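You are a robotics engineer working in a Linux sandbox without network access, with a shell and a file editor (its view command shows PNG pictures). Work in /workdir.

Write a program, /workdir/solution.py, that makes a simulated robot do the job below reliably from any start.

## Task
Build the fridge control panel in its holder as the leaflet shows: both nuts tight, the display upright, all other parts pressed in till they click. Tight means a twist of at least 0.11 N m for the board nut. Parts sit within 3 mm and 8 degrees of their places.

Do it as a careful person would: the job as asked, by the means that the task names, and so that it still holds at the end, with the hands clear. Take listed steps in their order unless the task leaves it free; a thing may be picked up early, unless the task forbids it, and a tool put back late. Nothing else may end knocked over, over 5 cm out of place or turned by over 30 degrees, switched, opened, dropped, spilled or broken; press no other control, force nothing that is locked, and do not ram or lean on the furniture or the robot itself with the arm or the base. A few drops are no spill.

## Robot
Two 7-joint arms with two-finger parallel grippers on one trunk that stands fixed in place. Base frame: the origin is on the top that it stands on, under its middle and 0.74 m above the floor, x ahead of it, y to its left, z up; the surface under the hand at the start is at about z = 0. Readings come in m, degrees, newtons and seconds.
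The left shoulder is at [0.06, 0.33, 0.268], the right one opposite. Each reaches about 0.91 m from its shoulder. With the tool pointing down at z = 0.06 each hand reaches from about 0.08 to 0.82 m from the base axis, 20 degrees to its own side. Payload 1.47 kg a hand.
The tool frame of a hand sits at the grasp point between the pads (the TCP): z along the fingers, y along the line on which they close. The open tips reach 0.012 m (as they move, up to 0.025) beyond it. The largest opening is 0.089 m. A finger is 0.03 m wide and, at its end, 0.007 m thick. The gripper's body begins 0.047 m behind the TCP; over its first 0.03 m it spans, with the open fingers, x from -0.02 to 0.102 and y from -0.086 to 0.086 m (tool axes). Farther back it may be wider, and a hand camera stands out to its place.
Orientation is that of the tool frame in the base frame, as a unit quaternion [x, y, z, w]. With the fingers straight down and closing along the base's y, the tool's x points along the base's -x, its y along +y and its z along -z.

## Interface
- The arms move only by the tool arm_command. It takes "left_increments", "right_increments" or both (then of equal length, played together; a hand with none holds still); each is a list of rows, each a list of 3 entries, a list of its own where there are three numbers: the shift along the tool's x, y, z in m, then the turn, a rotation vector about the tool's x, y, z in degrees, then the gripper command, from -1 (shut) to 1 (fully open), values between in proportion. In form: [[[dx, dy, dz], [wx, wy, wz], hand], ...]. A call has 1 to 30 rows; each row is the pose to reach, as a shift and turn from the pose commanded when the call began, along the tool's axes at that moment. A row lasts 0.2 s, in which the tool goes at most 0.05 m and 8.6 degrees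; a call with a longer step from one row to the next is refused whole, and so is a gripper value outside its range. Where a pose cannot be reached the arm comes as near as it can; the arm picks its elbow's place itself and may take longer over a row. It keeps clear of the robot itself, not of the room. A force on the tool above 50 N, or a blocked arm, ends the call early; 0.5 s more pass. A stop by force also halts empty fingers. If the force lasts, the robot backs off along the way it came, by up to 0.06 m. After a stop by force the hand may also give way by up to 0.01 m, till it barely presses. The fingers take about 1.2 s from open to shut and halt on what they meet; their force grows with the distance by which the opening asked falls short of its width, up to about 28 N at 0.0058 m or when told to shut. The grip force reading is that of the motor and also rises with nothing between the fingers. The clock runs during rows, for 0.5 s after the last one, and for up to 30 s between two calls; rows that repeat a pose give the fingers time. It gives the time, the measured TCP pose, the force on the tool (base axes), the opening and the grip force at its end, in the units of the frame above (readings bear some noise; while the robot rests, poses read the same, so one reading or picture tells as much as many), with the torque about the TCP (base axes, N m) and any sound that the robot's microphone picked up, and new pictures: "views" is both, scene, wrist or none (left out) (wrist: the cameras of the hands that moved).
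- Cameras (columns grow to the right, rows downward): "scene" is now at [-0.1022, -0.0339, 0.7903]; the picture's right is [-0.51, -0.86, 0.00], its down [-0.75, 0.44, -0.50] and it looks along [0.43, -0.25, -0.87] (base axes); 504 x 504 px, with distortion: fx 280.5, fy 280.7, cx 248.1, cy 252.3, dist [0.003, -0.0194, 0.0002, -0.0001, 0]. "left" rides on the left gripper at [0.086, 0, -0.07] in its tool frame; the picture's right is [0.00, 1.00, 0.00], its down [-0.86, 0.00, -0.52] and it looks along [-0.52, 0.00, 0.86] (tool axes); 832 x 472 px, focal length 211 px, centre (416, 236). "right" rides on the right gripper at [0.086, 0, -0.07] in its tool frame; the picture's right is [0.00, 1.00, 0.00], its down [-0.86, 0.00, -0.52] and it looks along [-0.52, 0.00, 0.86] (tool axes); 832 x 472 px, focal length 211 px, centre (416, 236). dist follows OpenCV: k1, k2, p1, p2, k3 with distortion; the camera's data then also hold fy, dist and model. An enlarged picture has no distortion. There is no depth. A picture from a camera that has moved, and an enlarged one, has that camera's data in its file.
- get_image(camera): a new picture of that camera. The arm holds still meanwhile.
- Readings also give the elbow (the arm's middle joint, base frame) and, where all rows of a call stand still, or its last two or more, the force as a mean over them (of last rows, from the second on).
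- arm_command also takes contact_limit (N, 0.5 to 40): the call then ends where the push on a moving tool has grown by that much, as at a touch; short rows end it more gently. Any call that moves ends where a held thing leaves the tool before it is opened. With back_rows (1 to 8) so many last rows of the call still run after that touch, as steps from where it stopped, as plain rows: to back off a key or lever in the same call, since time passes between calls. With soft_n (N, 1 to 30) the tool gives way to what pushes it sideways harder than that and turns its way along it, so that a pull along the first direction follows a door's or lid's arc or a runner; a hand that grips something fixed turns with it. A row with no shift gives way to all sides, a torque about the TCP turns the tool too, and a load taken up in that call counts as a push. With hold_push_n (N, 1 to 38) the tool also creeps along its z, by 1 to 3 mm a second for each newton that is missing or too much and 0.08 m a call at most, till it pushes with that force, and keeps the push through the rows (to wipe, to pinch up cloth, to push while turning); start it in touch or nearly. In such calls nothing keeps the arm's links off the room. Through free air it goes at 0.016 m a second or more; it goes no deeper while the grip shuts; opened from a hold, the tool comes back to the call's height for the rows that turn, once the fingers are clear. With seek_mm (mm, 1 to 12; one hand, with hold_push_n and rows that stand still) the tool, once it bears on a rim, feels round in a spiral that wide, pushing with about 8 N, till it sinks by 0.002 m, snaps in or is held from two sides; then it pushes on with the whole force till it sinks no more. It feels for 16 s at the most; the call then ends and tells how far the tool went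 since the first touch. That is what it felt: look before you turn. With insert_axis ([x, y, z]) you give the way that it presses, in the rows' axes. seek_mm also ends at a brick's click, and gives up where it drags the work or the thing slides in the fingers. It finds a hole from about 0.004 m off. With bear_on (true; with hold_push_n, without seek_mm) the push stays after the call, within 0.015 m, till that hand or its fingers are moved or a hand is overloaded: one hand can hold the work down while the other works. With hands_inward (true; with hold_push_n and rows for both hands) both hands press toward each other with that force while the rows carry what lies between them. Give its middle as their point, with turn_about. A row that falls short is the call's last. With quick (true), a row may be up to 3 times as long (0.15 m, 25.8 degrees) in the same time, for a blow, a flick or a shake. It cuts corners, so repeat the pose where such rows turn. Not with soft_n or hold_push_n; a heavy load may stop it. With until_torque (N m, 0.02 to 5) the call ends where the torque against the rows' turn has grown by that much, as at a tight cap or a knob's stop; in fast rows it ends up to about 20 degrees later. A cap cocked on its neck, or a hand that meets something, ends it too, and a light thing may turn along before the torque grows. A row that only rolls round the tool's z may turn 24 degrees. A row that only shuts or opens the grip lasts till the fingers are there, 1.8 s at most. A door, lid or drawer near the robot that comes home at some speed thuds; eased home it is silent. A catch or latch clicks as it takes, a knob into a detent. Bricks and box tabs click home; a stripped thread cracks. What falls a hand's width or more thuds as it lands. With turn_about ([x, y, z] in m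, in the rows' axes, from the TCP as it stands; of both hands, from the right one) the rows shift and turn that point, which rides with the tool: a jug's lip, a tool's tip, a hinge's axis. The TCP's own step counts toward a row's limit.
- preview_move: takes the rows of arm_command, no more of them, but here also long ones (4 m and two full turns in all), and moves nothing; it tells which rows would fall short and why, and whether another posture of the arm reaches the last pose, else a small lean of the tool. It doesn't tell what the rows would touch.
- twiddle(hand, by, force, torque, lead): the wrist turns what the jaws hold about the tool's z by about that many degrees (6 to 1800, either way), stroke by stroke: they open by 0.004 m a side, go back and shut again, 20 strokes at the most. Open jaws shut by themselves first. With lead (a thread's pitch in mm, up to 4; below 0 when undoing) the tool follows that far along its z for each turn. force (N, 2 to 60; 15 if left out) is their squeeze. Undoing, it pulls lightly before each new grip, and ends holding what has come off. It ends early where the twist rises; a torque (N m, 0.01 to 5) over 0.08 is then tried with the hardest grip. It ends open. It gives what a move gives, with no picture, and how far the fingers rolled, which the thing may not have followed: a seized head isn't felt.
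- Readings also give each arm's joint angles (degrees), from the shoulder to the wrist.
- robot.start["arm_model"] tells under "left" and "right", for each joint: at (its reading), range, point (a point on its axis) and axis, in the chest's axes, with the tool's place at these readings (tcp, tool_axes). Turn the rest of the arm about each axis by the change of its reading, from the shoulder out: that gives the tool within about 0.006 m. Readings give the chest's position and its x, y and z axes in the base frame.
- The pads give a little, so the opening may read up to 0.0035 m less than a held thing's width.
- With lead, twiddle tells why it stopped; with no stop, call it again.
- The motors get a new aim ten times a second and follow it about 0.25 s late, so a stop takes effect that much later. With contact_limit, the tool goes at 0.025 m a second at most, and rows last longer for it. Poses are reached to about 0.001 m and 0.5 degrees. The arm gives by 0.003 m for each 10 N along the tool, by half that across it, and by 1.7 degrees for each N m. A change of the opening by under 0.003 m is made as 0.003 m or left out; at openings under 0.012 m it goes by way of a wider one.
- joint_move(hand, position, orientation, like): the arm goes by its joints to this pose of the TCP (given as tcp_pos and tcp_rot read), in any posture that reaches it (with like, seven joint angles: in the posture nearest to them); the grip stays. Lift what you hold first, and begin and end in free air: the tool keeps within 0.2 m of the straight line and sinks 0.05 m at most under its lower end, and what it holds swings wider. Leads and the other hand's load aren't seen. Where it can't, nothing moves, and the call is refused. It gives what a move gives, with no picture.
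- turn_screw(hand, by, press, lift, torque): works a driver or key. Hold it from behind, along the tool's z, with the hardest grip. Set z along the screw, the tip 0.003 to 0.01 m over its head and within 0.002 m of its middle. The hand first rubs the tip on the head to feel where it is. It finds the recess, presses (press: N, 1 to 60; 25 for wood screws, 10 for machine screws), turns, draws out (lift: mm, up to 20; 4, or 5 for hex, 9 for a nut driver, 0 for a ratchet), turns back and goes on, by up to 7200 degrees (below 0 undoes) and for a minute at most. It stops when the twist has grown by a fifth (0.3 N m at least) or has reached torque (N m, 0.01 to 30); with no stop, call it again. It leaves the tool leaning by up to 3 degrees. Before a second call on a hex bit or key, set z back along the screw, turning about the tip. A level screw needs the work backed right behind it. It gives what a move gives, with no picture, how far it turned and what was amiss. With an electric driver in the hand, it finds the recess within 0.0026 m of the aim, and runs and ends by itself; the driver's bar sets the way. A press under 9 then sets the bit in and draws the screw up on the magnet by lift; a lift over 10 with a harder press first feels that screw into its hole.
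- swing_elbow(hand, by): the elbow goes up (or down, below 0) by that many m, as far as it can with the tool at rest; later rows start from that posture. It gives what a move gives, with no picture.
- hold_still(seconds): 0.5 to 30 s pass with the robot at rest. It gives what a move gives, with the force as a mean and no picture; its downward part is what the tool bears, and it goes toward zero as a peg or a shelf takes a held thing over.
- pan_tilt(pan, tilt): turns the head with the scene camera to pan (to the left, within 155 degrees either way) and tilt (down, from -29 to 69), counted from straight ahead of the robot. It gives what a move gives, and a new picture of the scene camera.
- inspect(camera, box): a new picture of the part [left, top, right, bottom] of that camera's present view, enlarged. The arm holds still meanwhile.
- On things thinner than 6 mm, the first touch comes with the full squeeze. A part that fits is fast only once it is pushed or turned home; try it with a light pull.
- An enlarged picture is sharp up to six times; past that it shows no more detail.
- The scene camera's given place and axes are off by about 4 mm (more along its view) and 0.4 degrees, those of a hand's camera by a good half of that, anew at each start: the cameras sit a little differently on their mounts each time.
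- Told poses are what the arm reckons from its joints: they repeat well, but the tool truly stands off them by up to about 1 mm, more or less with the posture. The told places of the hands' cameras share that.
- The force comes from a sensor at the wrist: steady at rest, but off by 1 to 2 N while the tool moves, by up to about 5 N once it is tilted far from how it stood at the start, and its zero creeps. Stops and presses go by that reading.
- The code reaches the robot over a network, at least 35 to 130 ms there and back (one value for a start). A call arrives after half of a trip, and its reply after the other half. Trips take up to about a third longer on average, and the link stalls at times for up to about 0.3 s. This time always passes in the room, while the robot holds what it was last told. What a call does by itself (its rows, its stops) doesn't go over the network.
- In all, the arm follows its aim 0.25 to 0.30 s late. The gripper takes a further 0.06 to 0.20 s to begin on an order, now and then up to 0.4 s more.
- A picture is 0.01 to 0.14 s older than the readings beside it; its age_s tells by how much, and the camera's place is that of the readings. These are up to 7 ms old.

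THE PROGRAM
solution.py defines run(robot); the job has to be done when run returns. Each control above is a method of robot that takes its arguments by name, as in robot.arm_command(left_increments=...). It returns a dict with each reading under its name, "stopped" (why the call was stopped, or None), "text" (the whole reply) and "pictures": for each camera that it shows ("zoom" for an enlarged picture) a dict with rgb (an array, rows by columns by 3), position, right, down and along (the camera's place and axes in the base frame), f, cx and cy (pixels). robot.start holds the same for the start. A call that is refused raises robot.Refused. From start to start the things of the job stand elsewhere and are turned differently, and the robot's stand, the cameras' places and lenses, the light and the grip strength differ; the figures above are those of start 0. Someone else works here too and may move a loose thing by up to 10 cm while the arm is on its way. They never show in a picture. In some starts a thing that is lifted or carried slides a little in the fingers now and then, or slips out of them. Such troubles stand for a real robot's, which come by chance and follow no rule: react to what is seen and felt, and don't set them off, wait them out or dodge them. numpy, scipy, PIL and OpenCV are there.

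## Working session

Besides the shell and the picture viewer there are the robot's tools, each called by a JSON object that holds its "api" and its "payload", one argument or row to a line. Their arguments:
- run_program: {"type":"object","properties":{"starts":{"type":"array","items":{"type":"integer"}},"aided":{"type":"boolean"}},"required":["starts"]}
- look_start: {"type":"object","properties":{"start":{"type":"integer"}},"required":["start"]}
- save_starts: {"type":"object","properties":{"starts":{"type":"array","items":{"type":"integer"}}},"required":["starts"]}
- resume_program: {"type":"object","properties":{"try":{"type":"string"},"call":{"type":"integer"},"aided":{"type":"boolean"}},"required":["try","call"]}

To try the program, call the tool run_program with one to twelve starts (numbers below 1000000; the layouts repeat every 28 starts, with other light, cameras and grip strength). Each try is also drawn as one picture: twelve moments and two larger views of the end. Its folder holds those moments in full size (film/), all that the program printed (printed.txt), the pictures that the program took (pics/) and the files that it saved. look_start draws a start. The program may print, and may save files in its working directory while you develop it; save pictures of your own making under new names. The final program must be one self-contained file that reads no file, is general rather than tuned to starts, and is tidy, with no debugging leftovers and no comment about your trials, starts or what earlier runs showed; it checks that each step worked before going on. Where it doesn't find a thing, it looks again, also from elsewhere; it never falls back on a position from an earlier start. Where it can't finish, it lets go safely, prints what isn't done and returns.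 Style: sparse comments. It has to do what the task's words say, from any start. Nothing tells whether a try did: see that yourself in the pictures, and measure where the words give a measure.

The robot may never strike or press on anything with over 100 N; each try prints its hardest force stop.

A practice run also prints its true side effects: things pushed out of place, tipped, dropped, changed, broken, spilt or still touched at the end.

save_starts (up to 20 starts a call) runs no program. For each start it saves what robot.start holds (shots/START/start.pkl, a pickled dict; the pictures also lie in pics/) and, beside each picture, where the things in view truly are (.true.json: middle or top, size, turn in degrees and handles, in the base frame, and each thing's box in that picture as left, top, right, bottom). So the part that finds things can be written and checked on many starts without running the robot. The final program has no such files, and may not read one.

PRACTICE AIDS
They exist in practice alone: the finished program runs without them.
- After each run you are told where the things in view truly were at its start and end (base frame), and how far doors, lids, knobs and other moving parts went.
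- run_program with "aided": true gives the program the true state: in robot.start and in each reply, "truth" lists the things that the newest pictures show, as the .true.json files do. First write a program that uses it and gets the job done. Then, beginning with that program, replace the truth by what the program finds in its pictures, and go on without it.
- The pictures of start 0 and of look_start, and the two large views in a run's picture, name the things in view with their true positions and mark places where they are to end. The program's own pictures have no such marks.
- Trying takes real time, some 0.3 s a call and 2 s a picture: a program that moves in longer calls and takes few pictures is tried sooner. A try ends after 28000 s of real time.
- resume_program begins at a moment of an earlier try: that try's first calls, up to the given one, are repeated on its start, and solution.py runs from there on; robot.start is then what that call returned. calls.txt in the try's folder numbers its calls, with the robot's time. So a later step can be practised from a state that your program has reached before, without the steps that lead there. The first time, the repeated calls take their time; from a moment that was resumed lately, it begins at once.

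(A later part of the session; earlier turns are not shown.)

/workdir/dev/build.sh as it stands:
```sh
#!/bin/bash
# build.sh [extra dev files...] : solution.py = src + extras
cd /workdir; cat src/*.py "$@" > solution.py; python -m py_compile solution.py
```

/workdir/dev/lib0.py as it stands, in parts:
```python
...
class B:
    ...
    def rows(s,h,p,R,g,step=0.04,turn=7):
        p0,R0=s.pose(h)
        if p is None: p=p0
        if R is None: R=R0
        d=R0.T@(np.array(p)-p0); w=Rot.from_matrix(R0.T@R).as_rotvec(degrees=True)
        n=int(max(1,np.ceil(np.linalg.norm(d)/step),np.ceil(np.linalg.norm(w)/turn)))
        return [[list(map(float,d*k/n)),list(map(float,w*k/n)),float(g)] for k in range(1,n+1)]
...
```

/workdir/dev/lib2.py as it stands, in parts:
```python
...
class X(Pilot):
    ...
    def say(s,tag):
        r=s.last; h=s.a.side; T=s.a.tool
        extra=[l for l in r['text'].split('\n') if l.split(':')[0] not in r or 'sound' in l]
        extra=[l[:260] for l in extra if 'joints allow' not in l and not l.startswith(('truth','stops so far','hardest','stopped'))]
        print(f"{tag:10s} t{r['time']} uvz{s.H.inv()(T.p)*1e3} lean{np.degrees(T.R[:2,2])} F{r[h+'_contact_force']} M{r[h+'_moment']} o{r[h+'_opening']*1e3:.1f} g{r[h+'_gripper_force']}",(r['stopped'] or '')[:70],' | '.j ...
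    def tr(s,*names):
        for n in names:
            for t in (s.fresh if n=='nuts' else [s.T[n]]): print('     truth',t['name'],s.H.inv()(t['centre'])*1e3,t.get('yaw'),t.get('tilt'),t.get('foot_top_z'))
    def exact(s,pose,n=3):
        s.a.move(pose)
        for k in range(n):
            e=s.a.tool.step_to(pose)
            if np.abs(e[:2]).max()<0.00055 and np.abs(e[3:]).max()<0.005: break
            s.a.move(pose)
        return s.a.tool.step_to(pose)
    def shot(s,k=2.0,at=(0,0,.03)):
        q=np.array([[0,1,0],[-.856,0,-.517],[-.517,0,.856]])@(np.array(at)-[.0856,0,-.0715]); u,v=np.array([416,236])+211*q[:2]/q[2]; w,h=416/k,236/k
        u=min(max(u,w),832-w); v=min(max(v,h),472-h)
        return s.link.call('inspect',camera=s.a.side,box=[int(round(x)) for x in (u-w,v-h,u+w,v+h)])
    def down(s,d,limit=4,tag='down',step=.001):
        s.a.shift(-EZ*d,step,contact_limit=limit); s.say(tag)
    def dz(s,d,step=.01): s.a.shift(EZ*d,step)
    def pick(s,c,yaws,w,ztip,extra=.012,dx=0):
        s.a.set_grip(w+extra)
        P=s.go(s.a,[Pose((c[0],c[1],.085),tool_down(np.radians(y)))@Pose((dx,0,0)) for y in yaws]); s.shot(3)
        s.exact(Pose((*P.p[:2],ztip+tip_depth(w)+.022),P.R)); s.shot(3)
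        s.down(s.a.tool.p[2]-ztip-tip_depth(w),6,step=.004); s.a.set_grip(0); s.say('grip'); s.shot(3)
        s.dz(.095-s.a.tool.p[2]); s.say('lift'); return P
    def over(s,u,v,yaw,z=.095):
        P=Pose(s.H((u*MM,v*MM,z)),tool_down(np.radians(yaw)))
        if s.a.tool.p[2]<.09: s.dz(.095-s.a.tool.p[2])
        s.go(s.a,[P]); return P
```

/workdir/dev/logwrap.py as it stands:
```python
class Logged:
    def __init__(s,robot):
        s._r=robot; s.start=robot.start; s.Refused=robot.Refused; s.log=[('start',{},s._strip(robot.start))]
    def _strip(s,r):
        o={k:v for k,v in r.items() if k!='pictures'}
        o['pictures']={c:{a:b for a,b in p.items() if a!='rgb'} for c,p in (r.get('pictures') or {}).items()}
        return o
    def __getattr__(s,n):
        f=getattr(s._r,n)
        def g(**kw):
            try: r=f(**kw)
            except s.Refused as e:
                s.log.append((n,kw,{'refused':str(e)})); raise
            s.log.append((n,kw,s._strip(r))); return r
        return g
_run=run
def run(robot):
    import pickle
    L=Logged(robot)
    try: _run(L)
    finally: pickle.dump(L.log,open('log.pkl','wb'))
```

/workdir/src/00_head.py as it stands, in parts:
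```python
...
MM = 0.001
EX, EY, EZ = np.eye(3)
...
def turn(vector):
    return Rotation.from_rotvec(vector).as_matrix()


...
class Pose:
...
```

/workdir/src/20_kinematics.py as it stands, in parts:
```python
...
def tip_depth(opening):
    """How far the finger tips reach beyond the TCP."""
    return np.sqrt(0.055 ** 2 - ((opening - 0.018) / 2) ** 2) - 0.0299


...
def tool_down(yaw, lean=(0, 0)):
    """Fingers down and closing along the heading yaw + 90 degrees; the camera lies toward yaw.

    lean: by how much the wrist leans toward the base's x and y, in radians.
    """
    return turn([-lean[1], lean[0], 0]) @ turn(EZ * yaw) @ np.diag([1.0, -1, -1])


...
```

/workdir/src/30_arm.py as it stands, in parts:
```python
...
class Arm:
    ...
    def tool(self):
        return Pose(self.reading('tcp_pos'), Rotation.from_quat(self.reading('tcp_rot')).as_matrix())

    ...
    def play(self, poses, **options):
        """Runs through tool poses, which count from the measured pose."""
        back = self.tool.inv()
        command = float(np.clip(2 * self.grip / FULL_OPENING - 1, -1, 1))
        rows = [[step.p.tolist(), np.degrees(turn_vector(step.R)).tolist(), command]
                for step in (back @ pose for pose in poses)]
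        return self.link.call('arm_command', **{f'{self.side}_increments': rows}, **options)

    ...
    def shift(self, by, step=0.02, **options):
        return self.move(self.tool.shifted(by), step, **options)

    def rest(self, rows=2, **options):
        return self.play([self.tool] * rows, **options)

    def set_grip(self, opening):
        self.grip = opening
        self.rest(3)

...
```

View /workdir/pics/a.png

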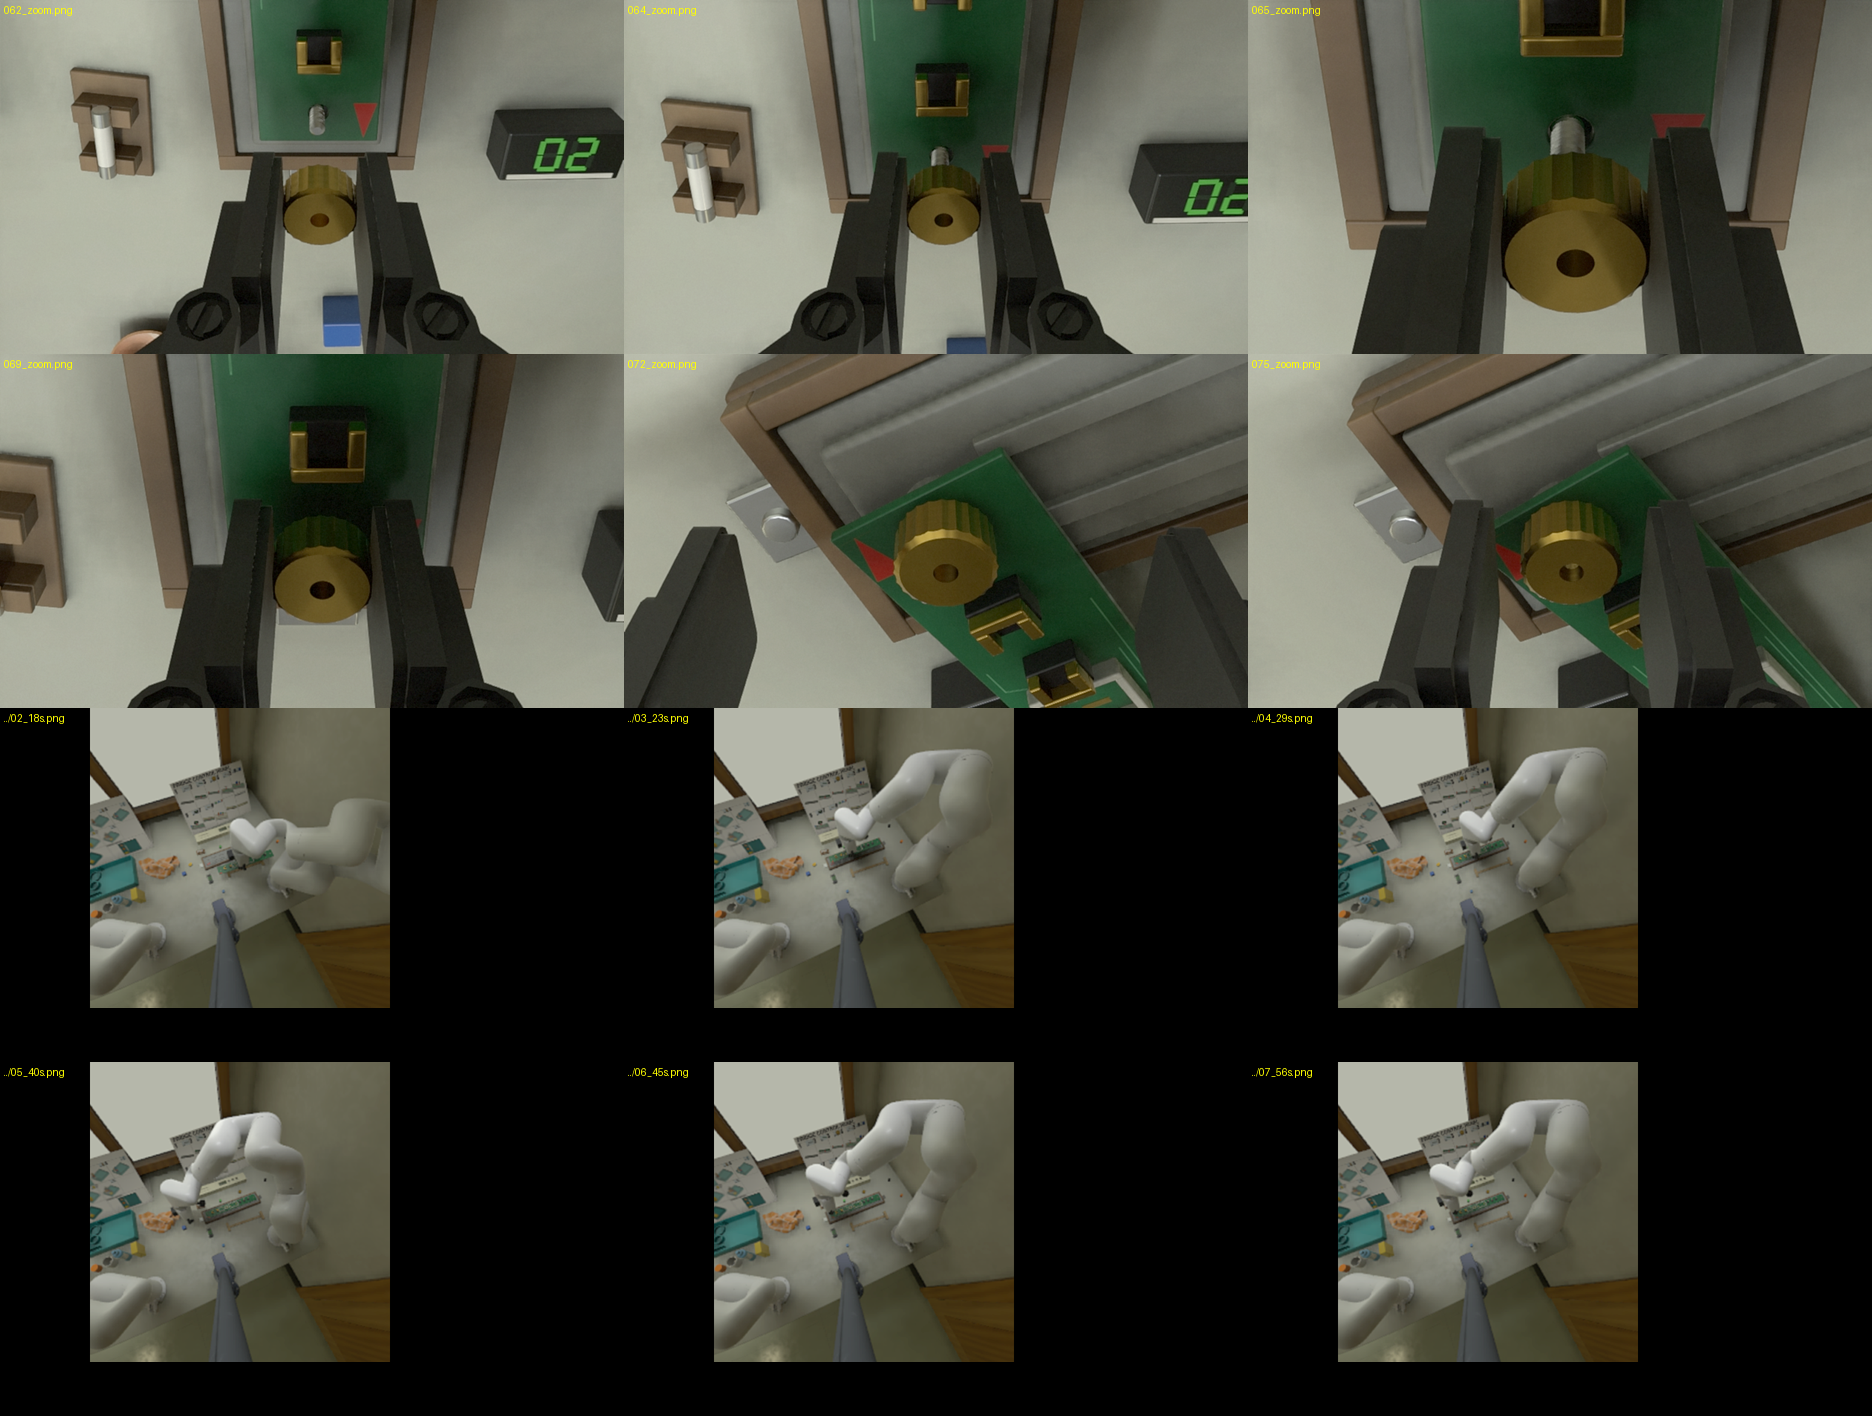

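```bash
cd /workdir
cat > dev/e6.py <<'E'

def run(robot):
    b=X(robot,-.165); a=b.a; L=b.left
    P=b.over(-138,0,-90)
    b.exact(Pose((*P.p[:2],.046+tip_depth(.02)),P.R))
    b.down(.015,3,'nut on'); b.tr('nuts')
    z0=a.tool.p[2]
    def roll(deg,**k): 
        T=a.tool; n=int(abs(deg)/20)+1
        return a.play([Pose(T.p,turn(-EZ*np.radians(deg)*i/n)@T.R) for i in range(1,n+1)],**k)
    roll(18); tot=18
    for k in range(110):
        a.grip=.026; T=a.tool
        z=z0-min(tot/360*.0008,.0065)
        a.play([T,Pose((*P.p[:2],z),P.R),Pose((*P.p[:2],z),turn(EZ*np.radians(18))@P.R)][:1]+[Pose((*P.p[:2],z),turn(EZ*np.radians(x))@P.R) for x in (-10.5,-3.5,3.5,11,18)]) if 0 else None
        a.rest(1); roll(-36)
        if abs(a.tool.p[2]-z)>.0007: a.shift(EZ*(z-a.tool.p[2]))
        a.grip=0; T=a.tool
        r=a.play([T,T]+[Pose(T.p,turn(-EZ*np.radians(12*i))@T.R) for i in (1,2,3)],until_torque=0.08); tot+=36
        if k%6==0 or r['stopped']: b.say(f'{tot}'); b.shot(4); b.fresh=b.fresh[:1]; b.tr('nuts')
        if r['stopped']: break
    b.tr('circuit board')
    for k in range(8):
        a.rest(3); b.say('hold'); roll(1.0); 
    b.shot(4); b.tr('nuts')
E
dev/build.sh dev/model_const.py dev/lib2.py dev/e6.py dev/logwrap.py
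```

```text
(no output)
```

{"api": "resume_program", "payload": {
  "try": "010_start6",
  "call": 49,
  "aided": true
}}

```text
start 6: the program ran to its end; ended at 338 s after 215 calls; force stops 0; side effects: fp nut1 is still touched; picture: runs/012_start6/film.png
truly, at the start (base frame, m): circuit board middle [0.206, -0.202, 0.025], turned -93.0 degrees; board nut middle [0.343, 0.073, 0.006], turned -178.0 degrees; board nut middle [0.397, -0.254, 0.006], turned 67.0 degrees; fuse middle [0.399, -0.004, 0.015], turned -97.0 degrees; relay middle [0.301, 0.118, 0.009], turned -88.0 degrees; buzzer middle [0.413, -0.438, 0.009], turned -105.0 degrees; number display middle [0.217, 0.0, 0.009], turned -179.0 degrees; panel cover middle [0.48, -0.165, 0.017], turned -90.0 degrees; orange key cap middle [0.279, -0.449, 0.008], turned -87.0 degrees; blue key cap middle [0.127, -0.041, 0.008], turned -81.0 degrees; green key cap middle [0.382, -0.121, 0.008], turned 115.0 degrees; fuse rest middle [0.399, -0.004, 0.007], turned -97.0 degrees; panel back plate middle [0.315, -0.165, 0.026], turned -90.0 degrees; board rest middle [0.206, -0.202, 0.006], turned -93.0 degrees; leaflet middle [0.646, -0.198, 0.133], turned -85.0 degrees; dishcloth middle [0.391, 0.224, 0.016], its own corners [[0.37, 0.206, 0.001], [0.388, 0.119, 0.009], [0.335, 0.232, 0.035], [0.481, 0.317, 0.001]], 32% lying open
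truly, at the end (base frame, m): circuit board middle [0.314, -0.166, 0.039], turned -90.0 degrees; board nut middle [0.315, -0.027, 0.034], turned 176.0 degrees; board nut middle [0.397, -0.254, 0.006], turned 67.0 degrees; fuse middle [0.399, -0.004, 0.015], turned -97.0 degrees; relay middle [0.301, 0.118, 0.009], turned -88.0 degrees; number display middle [0.217, 0.0, 0.009], turned -179.0 degrees; panel cover middle [0.48, -0.165, 0.017], turned -90.0 degrees; orange key cap middle [0.279, -0.449, 0.008], turned -87.0 degrees; blue key cap middle [0.127, -0.041, 0.008], turned -81.0 degrees; green key cap middle [0.382, -0.121, 0.008], turned 115.0 degrees; fuse rest middle [0.399, -0.004, 0.007], turned -97.0 degrees; panel back plate middle [0.315, -0.165, 0.026], turned -90.0 degrees; board rest middle [0.206, -0.202, 0.006], turned -93.0 degrees; dishcloth middle [0.391, 0.224, 0.016], its own corners [[0.37, 0.206, 0.001], [0.388, 0.119, 0.009], [0.335, 0.232, 0.035], [0.481, 0.317, 0.001]], 32% lying open; leaflet middle [0.646, -0.198, 0.133], turned -85.0 degrees; scouring block middle [0.265, 0.346, 0.039], turned 0.0 degrees
, 0.4] M[0.0, -0.06, 0.01] o20.0 g27.5  
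     truth board nut [-138.   -1.   38.] -161.0 0 [0.032, 0.043]
918        t169.1 uvz[-138.     0.2   59.3] lean[-0.9  0.5] F[1.9, -1.6, 0.1] M[0.02, -0.07, 0.0] o20.0 g27.9  
     truth board nut [-138.   -1.   37.] -19.0 0 [0.032, 0.043]
1134       t196.2 uvz[-138.3    0.5   59.4] lean[-1.6  0.4] F[3.2, 0.0, 0.3] M[0.03, -0.1, 0.0] o20.0 g27.7  
     truth board nut [-138.   -1.   37.] 123.0 0 [0.031, 0.042]
1350       t223.0 uvz[-137.7    0.3   59.1] lean[-1.2  0.5] F[2.1, -1.3, 0.4] M[0.03, -0.08, -0.01] o20.0 g28.0  
     truth board nut [-138.   -1.   36.] -95.0 0 [0.031, 0.042]
1566       t250.3 uvz[-137.8    0.6   58.7] lean[-1.6  0.8] F[2.4, -0.3, 0.0] M[-0.02, -0.08, 0.0] o20.0 g28.1  
     truth board nut [-138.   -1.   36.] 47.0 0 [0.03, 0.041]
1782       t277.3 uvz[-138.2    0.7   57.2] lean[-1.4  1.1] F[2.9, -0.7, 0.1] M[0.03, -0.09, -0.01] o20.0 g28.0  
     truth board nut [-138.   -1.   35.] -171.0 0 [0.03, 0.041]
1998       t303.7 uvz[-138.2    0.7   57.5] lean[-1.3  1.4] F[2.7, 0.6, 0.0] M[-0.04, -0.14, -0.03] o19.6 g27.9  
     truth board nut [-138.   -1.   35.] -29.0 0 [0.029, 0.04]
2142       t321.4 uvz[-138.     0.6   56.7] lean[-1.3  1.5] F[0.7, -0.2, 0.0] M[-0.03, -0.1, -0.02] o19.6 g27.9 stopped in row 5 (right hand): the torque grew by the amount asked; th 
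     truth board nut [-138.   -1.   34.] -175.0 0 [0.029, 0.04]
     truth circuit board [ 1. -1. 39.] -90.0 0 [0.026, 0.052]
hold       t322.7 uvz[-138.     0.6   56.7] lean[-1.3  1.5] F[-0.3, -0.4, 0.3] M[0.0, -0.1, 0.03] o19.6 g28.0  
hold       t324.7 uvz[-138.     0.6   56.7] lean[-1.1  1.6] F[-0.5, -0.1, 0.1] M[0.0, -0.1, 0.03] o19.6 g28.0  
hold       t326.7 uvz[-138.     0.6   56.7] lean[-1.   1.6] F[-0.3, 0.0, 0.2] M[-0.02, -0.09, 0.02] o19.6 g27.7  
hold       t328.8 uvz[-138.     0.8   56.9] lean[-1.1  1.8] F[-0.3, 0.1, 0.0] M[-0.01, -0.11, 0.05] o19.3 g27.9  
hold       t330.8 uvz[-138.     0.8   56.8] lean[-0.9  1.7] F[-0.2, 0.0, 0.0] M[-0.02, -0.12, 0.04] o19.3 g28.3  
hold       t332.8 uvz[-138.     0.8   56.8] lean[-0.8  1.6] F[-0.4, -0.3, 0.1] M[0.02, -0.12, 0.03] o19.3 g27.6  
hold       t334.8 uvz[-138.1    1.    56.9] lean[-1.1  1.5] F[-0.2, -0.2, 0.1] M[-0.01, -0.1, 0.03] o19.3 g27.7  
hold       t336.8 uvz[-138.1    1.    56.8] lean[-1.   1.5] F[-0.1, 0.0, 0.0] M[-0.01, -0.12, 0.05] o19.3 g28.6  
     truth board nut [-138.    0.   34.] 177.0 0 [0.029, 0.04]
     truth board nut [89. 82.  6.] 67.0 0 [0.0, 0.011]
```

```bash
cd /workdir; cut -c1-190 runs/012_start6/printed.txt | head -24
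```

```text
nut on     t59.7 uvz[-137.7    0.1   61.4] lean[ 0.1 -0.1] F[0.0, -0.2, 0.4] M[-0.03, 0.0, -0.01] o20.0 g27.9 stopped in row 12 (right hand): the force on the tool changed by as mu 
     truth board nut [-138.   -1.   39.] -178.0 0 [0.034, 0.045]
     truth board nut [89. 82.  6.] 67.0 0 [0.0, 0.011]
54         t65.1 uvz[-137.9    0.    61.3] lean[0.  0.2] F[-0.3, -0.3, 0.2] M[0.04, -0.02, -0.01] o20.0 g27.7  
     truth board nut [-138.   -1.   39.] 128.0 0 [0.034, 0.045]
270        t91.3 uvz[-138.     0.2   61.4] lean[-0.5  0.2] F[0.0, -0.2, 0.1] M[0.01, -0.01, 0.0] o20.0 g27.3  
     truth board nut [-138.    0.   39.] -89.0 0 [0.033, 0.044]
486        t118.1 uvz[-138.3    0.5   60.9] lean[-0.7  0.4] F[0.8, -0.3, 0.5] M[0.04, -0.01, 0.01] o20.0 g27.6  
     truth board nut [-138.   -1.   38.] 56.0 0 [0.033, 0.044]
702        t144.5 uvz[-138.     0.3   59.3] lean[-0.9  0.2] F[2.3, -1.3, 0.4] M[0.0, -0.06, 0.01] o20.0 g27.5  
     truth board nut [-138.   -1.   38.] -161.0 0 [0.032, 0.043]
918        t169.1 uvz[-138.     0.2   59.3] lean[-0.9  0.5] F[1.9, -1.6, 0.1] M[0.02, -0.07, 0.0] o20.0 g27.9  
     truth board nut [-138.   -1.   37.] -19.0 0 [0.032, 0.043]
1134       t196.2 uvz[-138.3    0.5   59.4] lean[-1.6  0.4] F[3.2, 0.0, 0.3] M[0.03, -0.1, 0.0] o20.0 g27.7  
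     truth board nut [-138.   -1.   37.] 123.0 0 [0.031, 0.042]
1350       t223.0 uvz[-137.7    0.3   59.1] lean[-1.2  0.5] F[2.1, -1.3, 0.4] M[0.03, -0.08, -0.01] o20.0 g28.0  
     truth board nut [-138.   -1.   36.] -95.0 0 [0.031, 0.042]
1566       t250.3 uvz[-137.8    0.6   58.7] lean[-1.6  0.8] F[2.4, -0.3, 0.0] M[-0.02, -0.08, 0.0] o20.0 g28.1  
     truth board nut [-138.   -1.   36.] 47.0 0 [0.03, 0.041]
1782       t277.3 uvz[-138.2    0.7   57.2] lean[-1.4  1.1] F[2.9, -0.7, 0.1] M[0.03, -0.09, -0.01] o20.0 g28.0  
     truth board nut [-138.   -1.   35.] -171.0 0 [0.03, 0.041]
1998       t303.7 uvz[-138.2    0.7   57.5] lean[-1.3  1.4] F[2.7, 0.6, 0.0] M[-0.04, -0.14, -0.03] o19.6 g27.9  
     truth board nut [-138.   -1.   35.] -29.0 0 [0.029, 0.04]
2142       t321.4 uvz[-138.     0.6   56.7] lean[-1.3  1.5] F[0.7, -0.2, 0.0] M[-0.03, -0.1, -0.02] o19.6 g27.9 stopped in row 5 (right hand): the torque grew by the amount asked; th 
```

```bash
cd /workdir
sed -n 26,34p runs/010_start6/calls.txt
cat > dev/e7.py <<'E'

def press(b,u,v,top,yaw,forces=(10,20,30,36)):
    a=b.a; a.set_grip(0); P=Pose(b.H((u*MM,v*MM,top+tip_depth(0)+.006)),tool_down(np.radians(yaw))); b.exact(P)
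    b.down(.012,3,'touch')
    for f in forces:
        r=a.rest(6,hold_push_n=f); b.say(f'push{f}')
        if 'click' in r['text']: break
    b.dz(.03)
def run(robot):
    b=X(robot,-.165); a=b.a; top=.028
    for name,c,yaws,w,zt,u,seat,h in (('buzzer',(.413,-.438),[90],.016,.008,-32,top,.017),('relay',(.301,.118),[-88],.02,.008,-62,top,.018),('number display',(.217,0),[-179],.024,.008,12,top,.018)):
        b.pick(c,yaws,w,zt); P=b.over(u+1,0,-90); b.shot(3); b.tr(name,'circuit board')
        print(b.exact(Pose((*P.p[:2],seat+.008+zt+tip_depth(w)),P.R))*1e3); b.shot(2); b.shot(5); b.tr(name)
        b.down(.012,4,'in'); b.shot(5); b.tr(name)
        for f in (8,14):
            r=a.rest(6,hold_push_n=f); b.say(f'hold{f}'); b.shot(5); b.tr(name)
            if 'click' in r['text']: break
        b.dz(.003); a.set_grip(w+.01); b.dz(.03); b.shot(4); b.tr(name)
        if 'click' not in r['text']: press(b,u+1,0,seat+h,-90); b.shot(4); b.tr(name)
    b.dz(.02)
    b.pick((.399,-.004),[-97],.006,.0125,.012); P=b.over(-97,0,-90); b.shot(3); b.tr('fuse')
    print(b.exact(Pose((*P.p[:2],.044+tip_depth(.006)),P.R))*1e3); b.shot(2); b.shot(5); b.tr('fuse')
    b.down(.012,4,'in'); b.shot(5); b.tr('fuse')
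    a.set_grip(.016); b.say('open'); b.dz(.03); b.shot(4); b.tr('fuse')
    press(b,-97,0,.042,-90); b.shot(4); b.tr('fuse')
E
dev/build.sh dev/model_const.py dev/lib2.py dev/e7.py dev/logwrap.py
```

```text
26 29.5 s inspect
27 31.1 s arm_command
28 32.9 s arm_command
29 32.9 s inspect
30 34.5 s arm_command
31 35.9 s joint_move
32 37.1 s joint_move
33 37.2 s inspect
34 38.2 s arm_command
```

```bash
cd /workdir; ls; ls dev src runs; wc -l src/*.py dev/*.py
```

```text
__pycache__
dev
pics
runs
shots
solution.py
src
start0
dev:
armtest.py
build.sh
common.py
dims.py
e1.py
e2.py
e3.py
e4.py
e5.py
e6.py
e7.py
lay.py
lib0.py
lib1.py
lib2.py
logs.py
logwrap.py
m1.py
m2.py
m3.py
model.pkl
model_const.py
rect.py
sheet.py
t1.py
t2.py
truth.py

runs:
003_start0
004_start0
005_start0
006_start0
007_start1
008_start6
009_start9
010_start6
011_start6
012_start6

src:
00_head.py
10_fit.py
20_kinematics.py
25_space.py
30_arm.py
35_pilot.py
   79 src/00_head.py
  281 src/10_fit.py
   85 src/20_kinematics.py
  167 src/25_space.py
   85 src/30_arm.py
   50 src/35_pilot.py
   30 dev/armtest.py
   33 dev/common.py
   79 dev/dims.py
   32 dev/e1.py
   49 dev/e2.py
   21 dev/e3.py
   21 dev/e4.py
   39 dev/e5.py
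   25 dev/e6.py
   25 dev/e7.py
   12 dev/lay.py
   97 dev/lib0.py
   37 dev/lib1.py
   53 dev/lib2.py
   18 dev/logs.py
   21 dev/logwrap.py
   18 dev/m1.py
   21 dev/m2.py
   30 dev/m3.py
    1 dev/model_const.py
   21 dev/rect.py
   19 dev/sheet.py
    7 dev/t1.py
   42 dev/t2.py
   12 dev/truth.py
 1510 total
```

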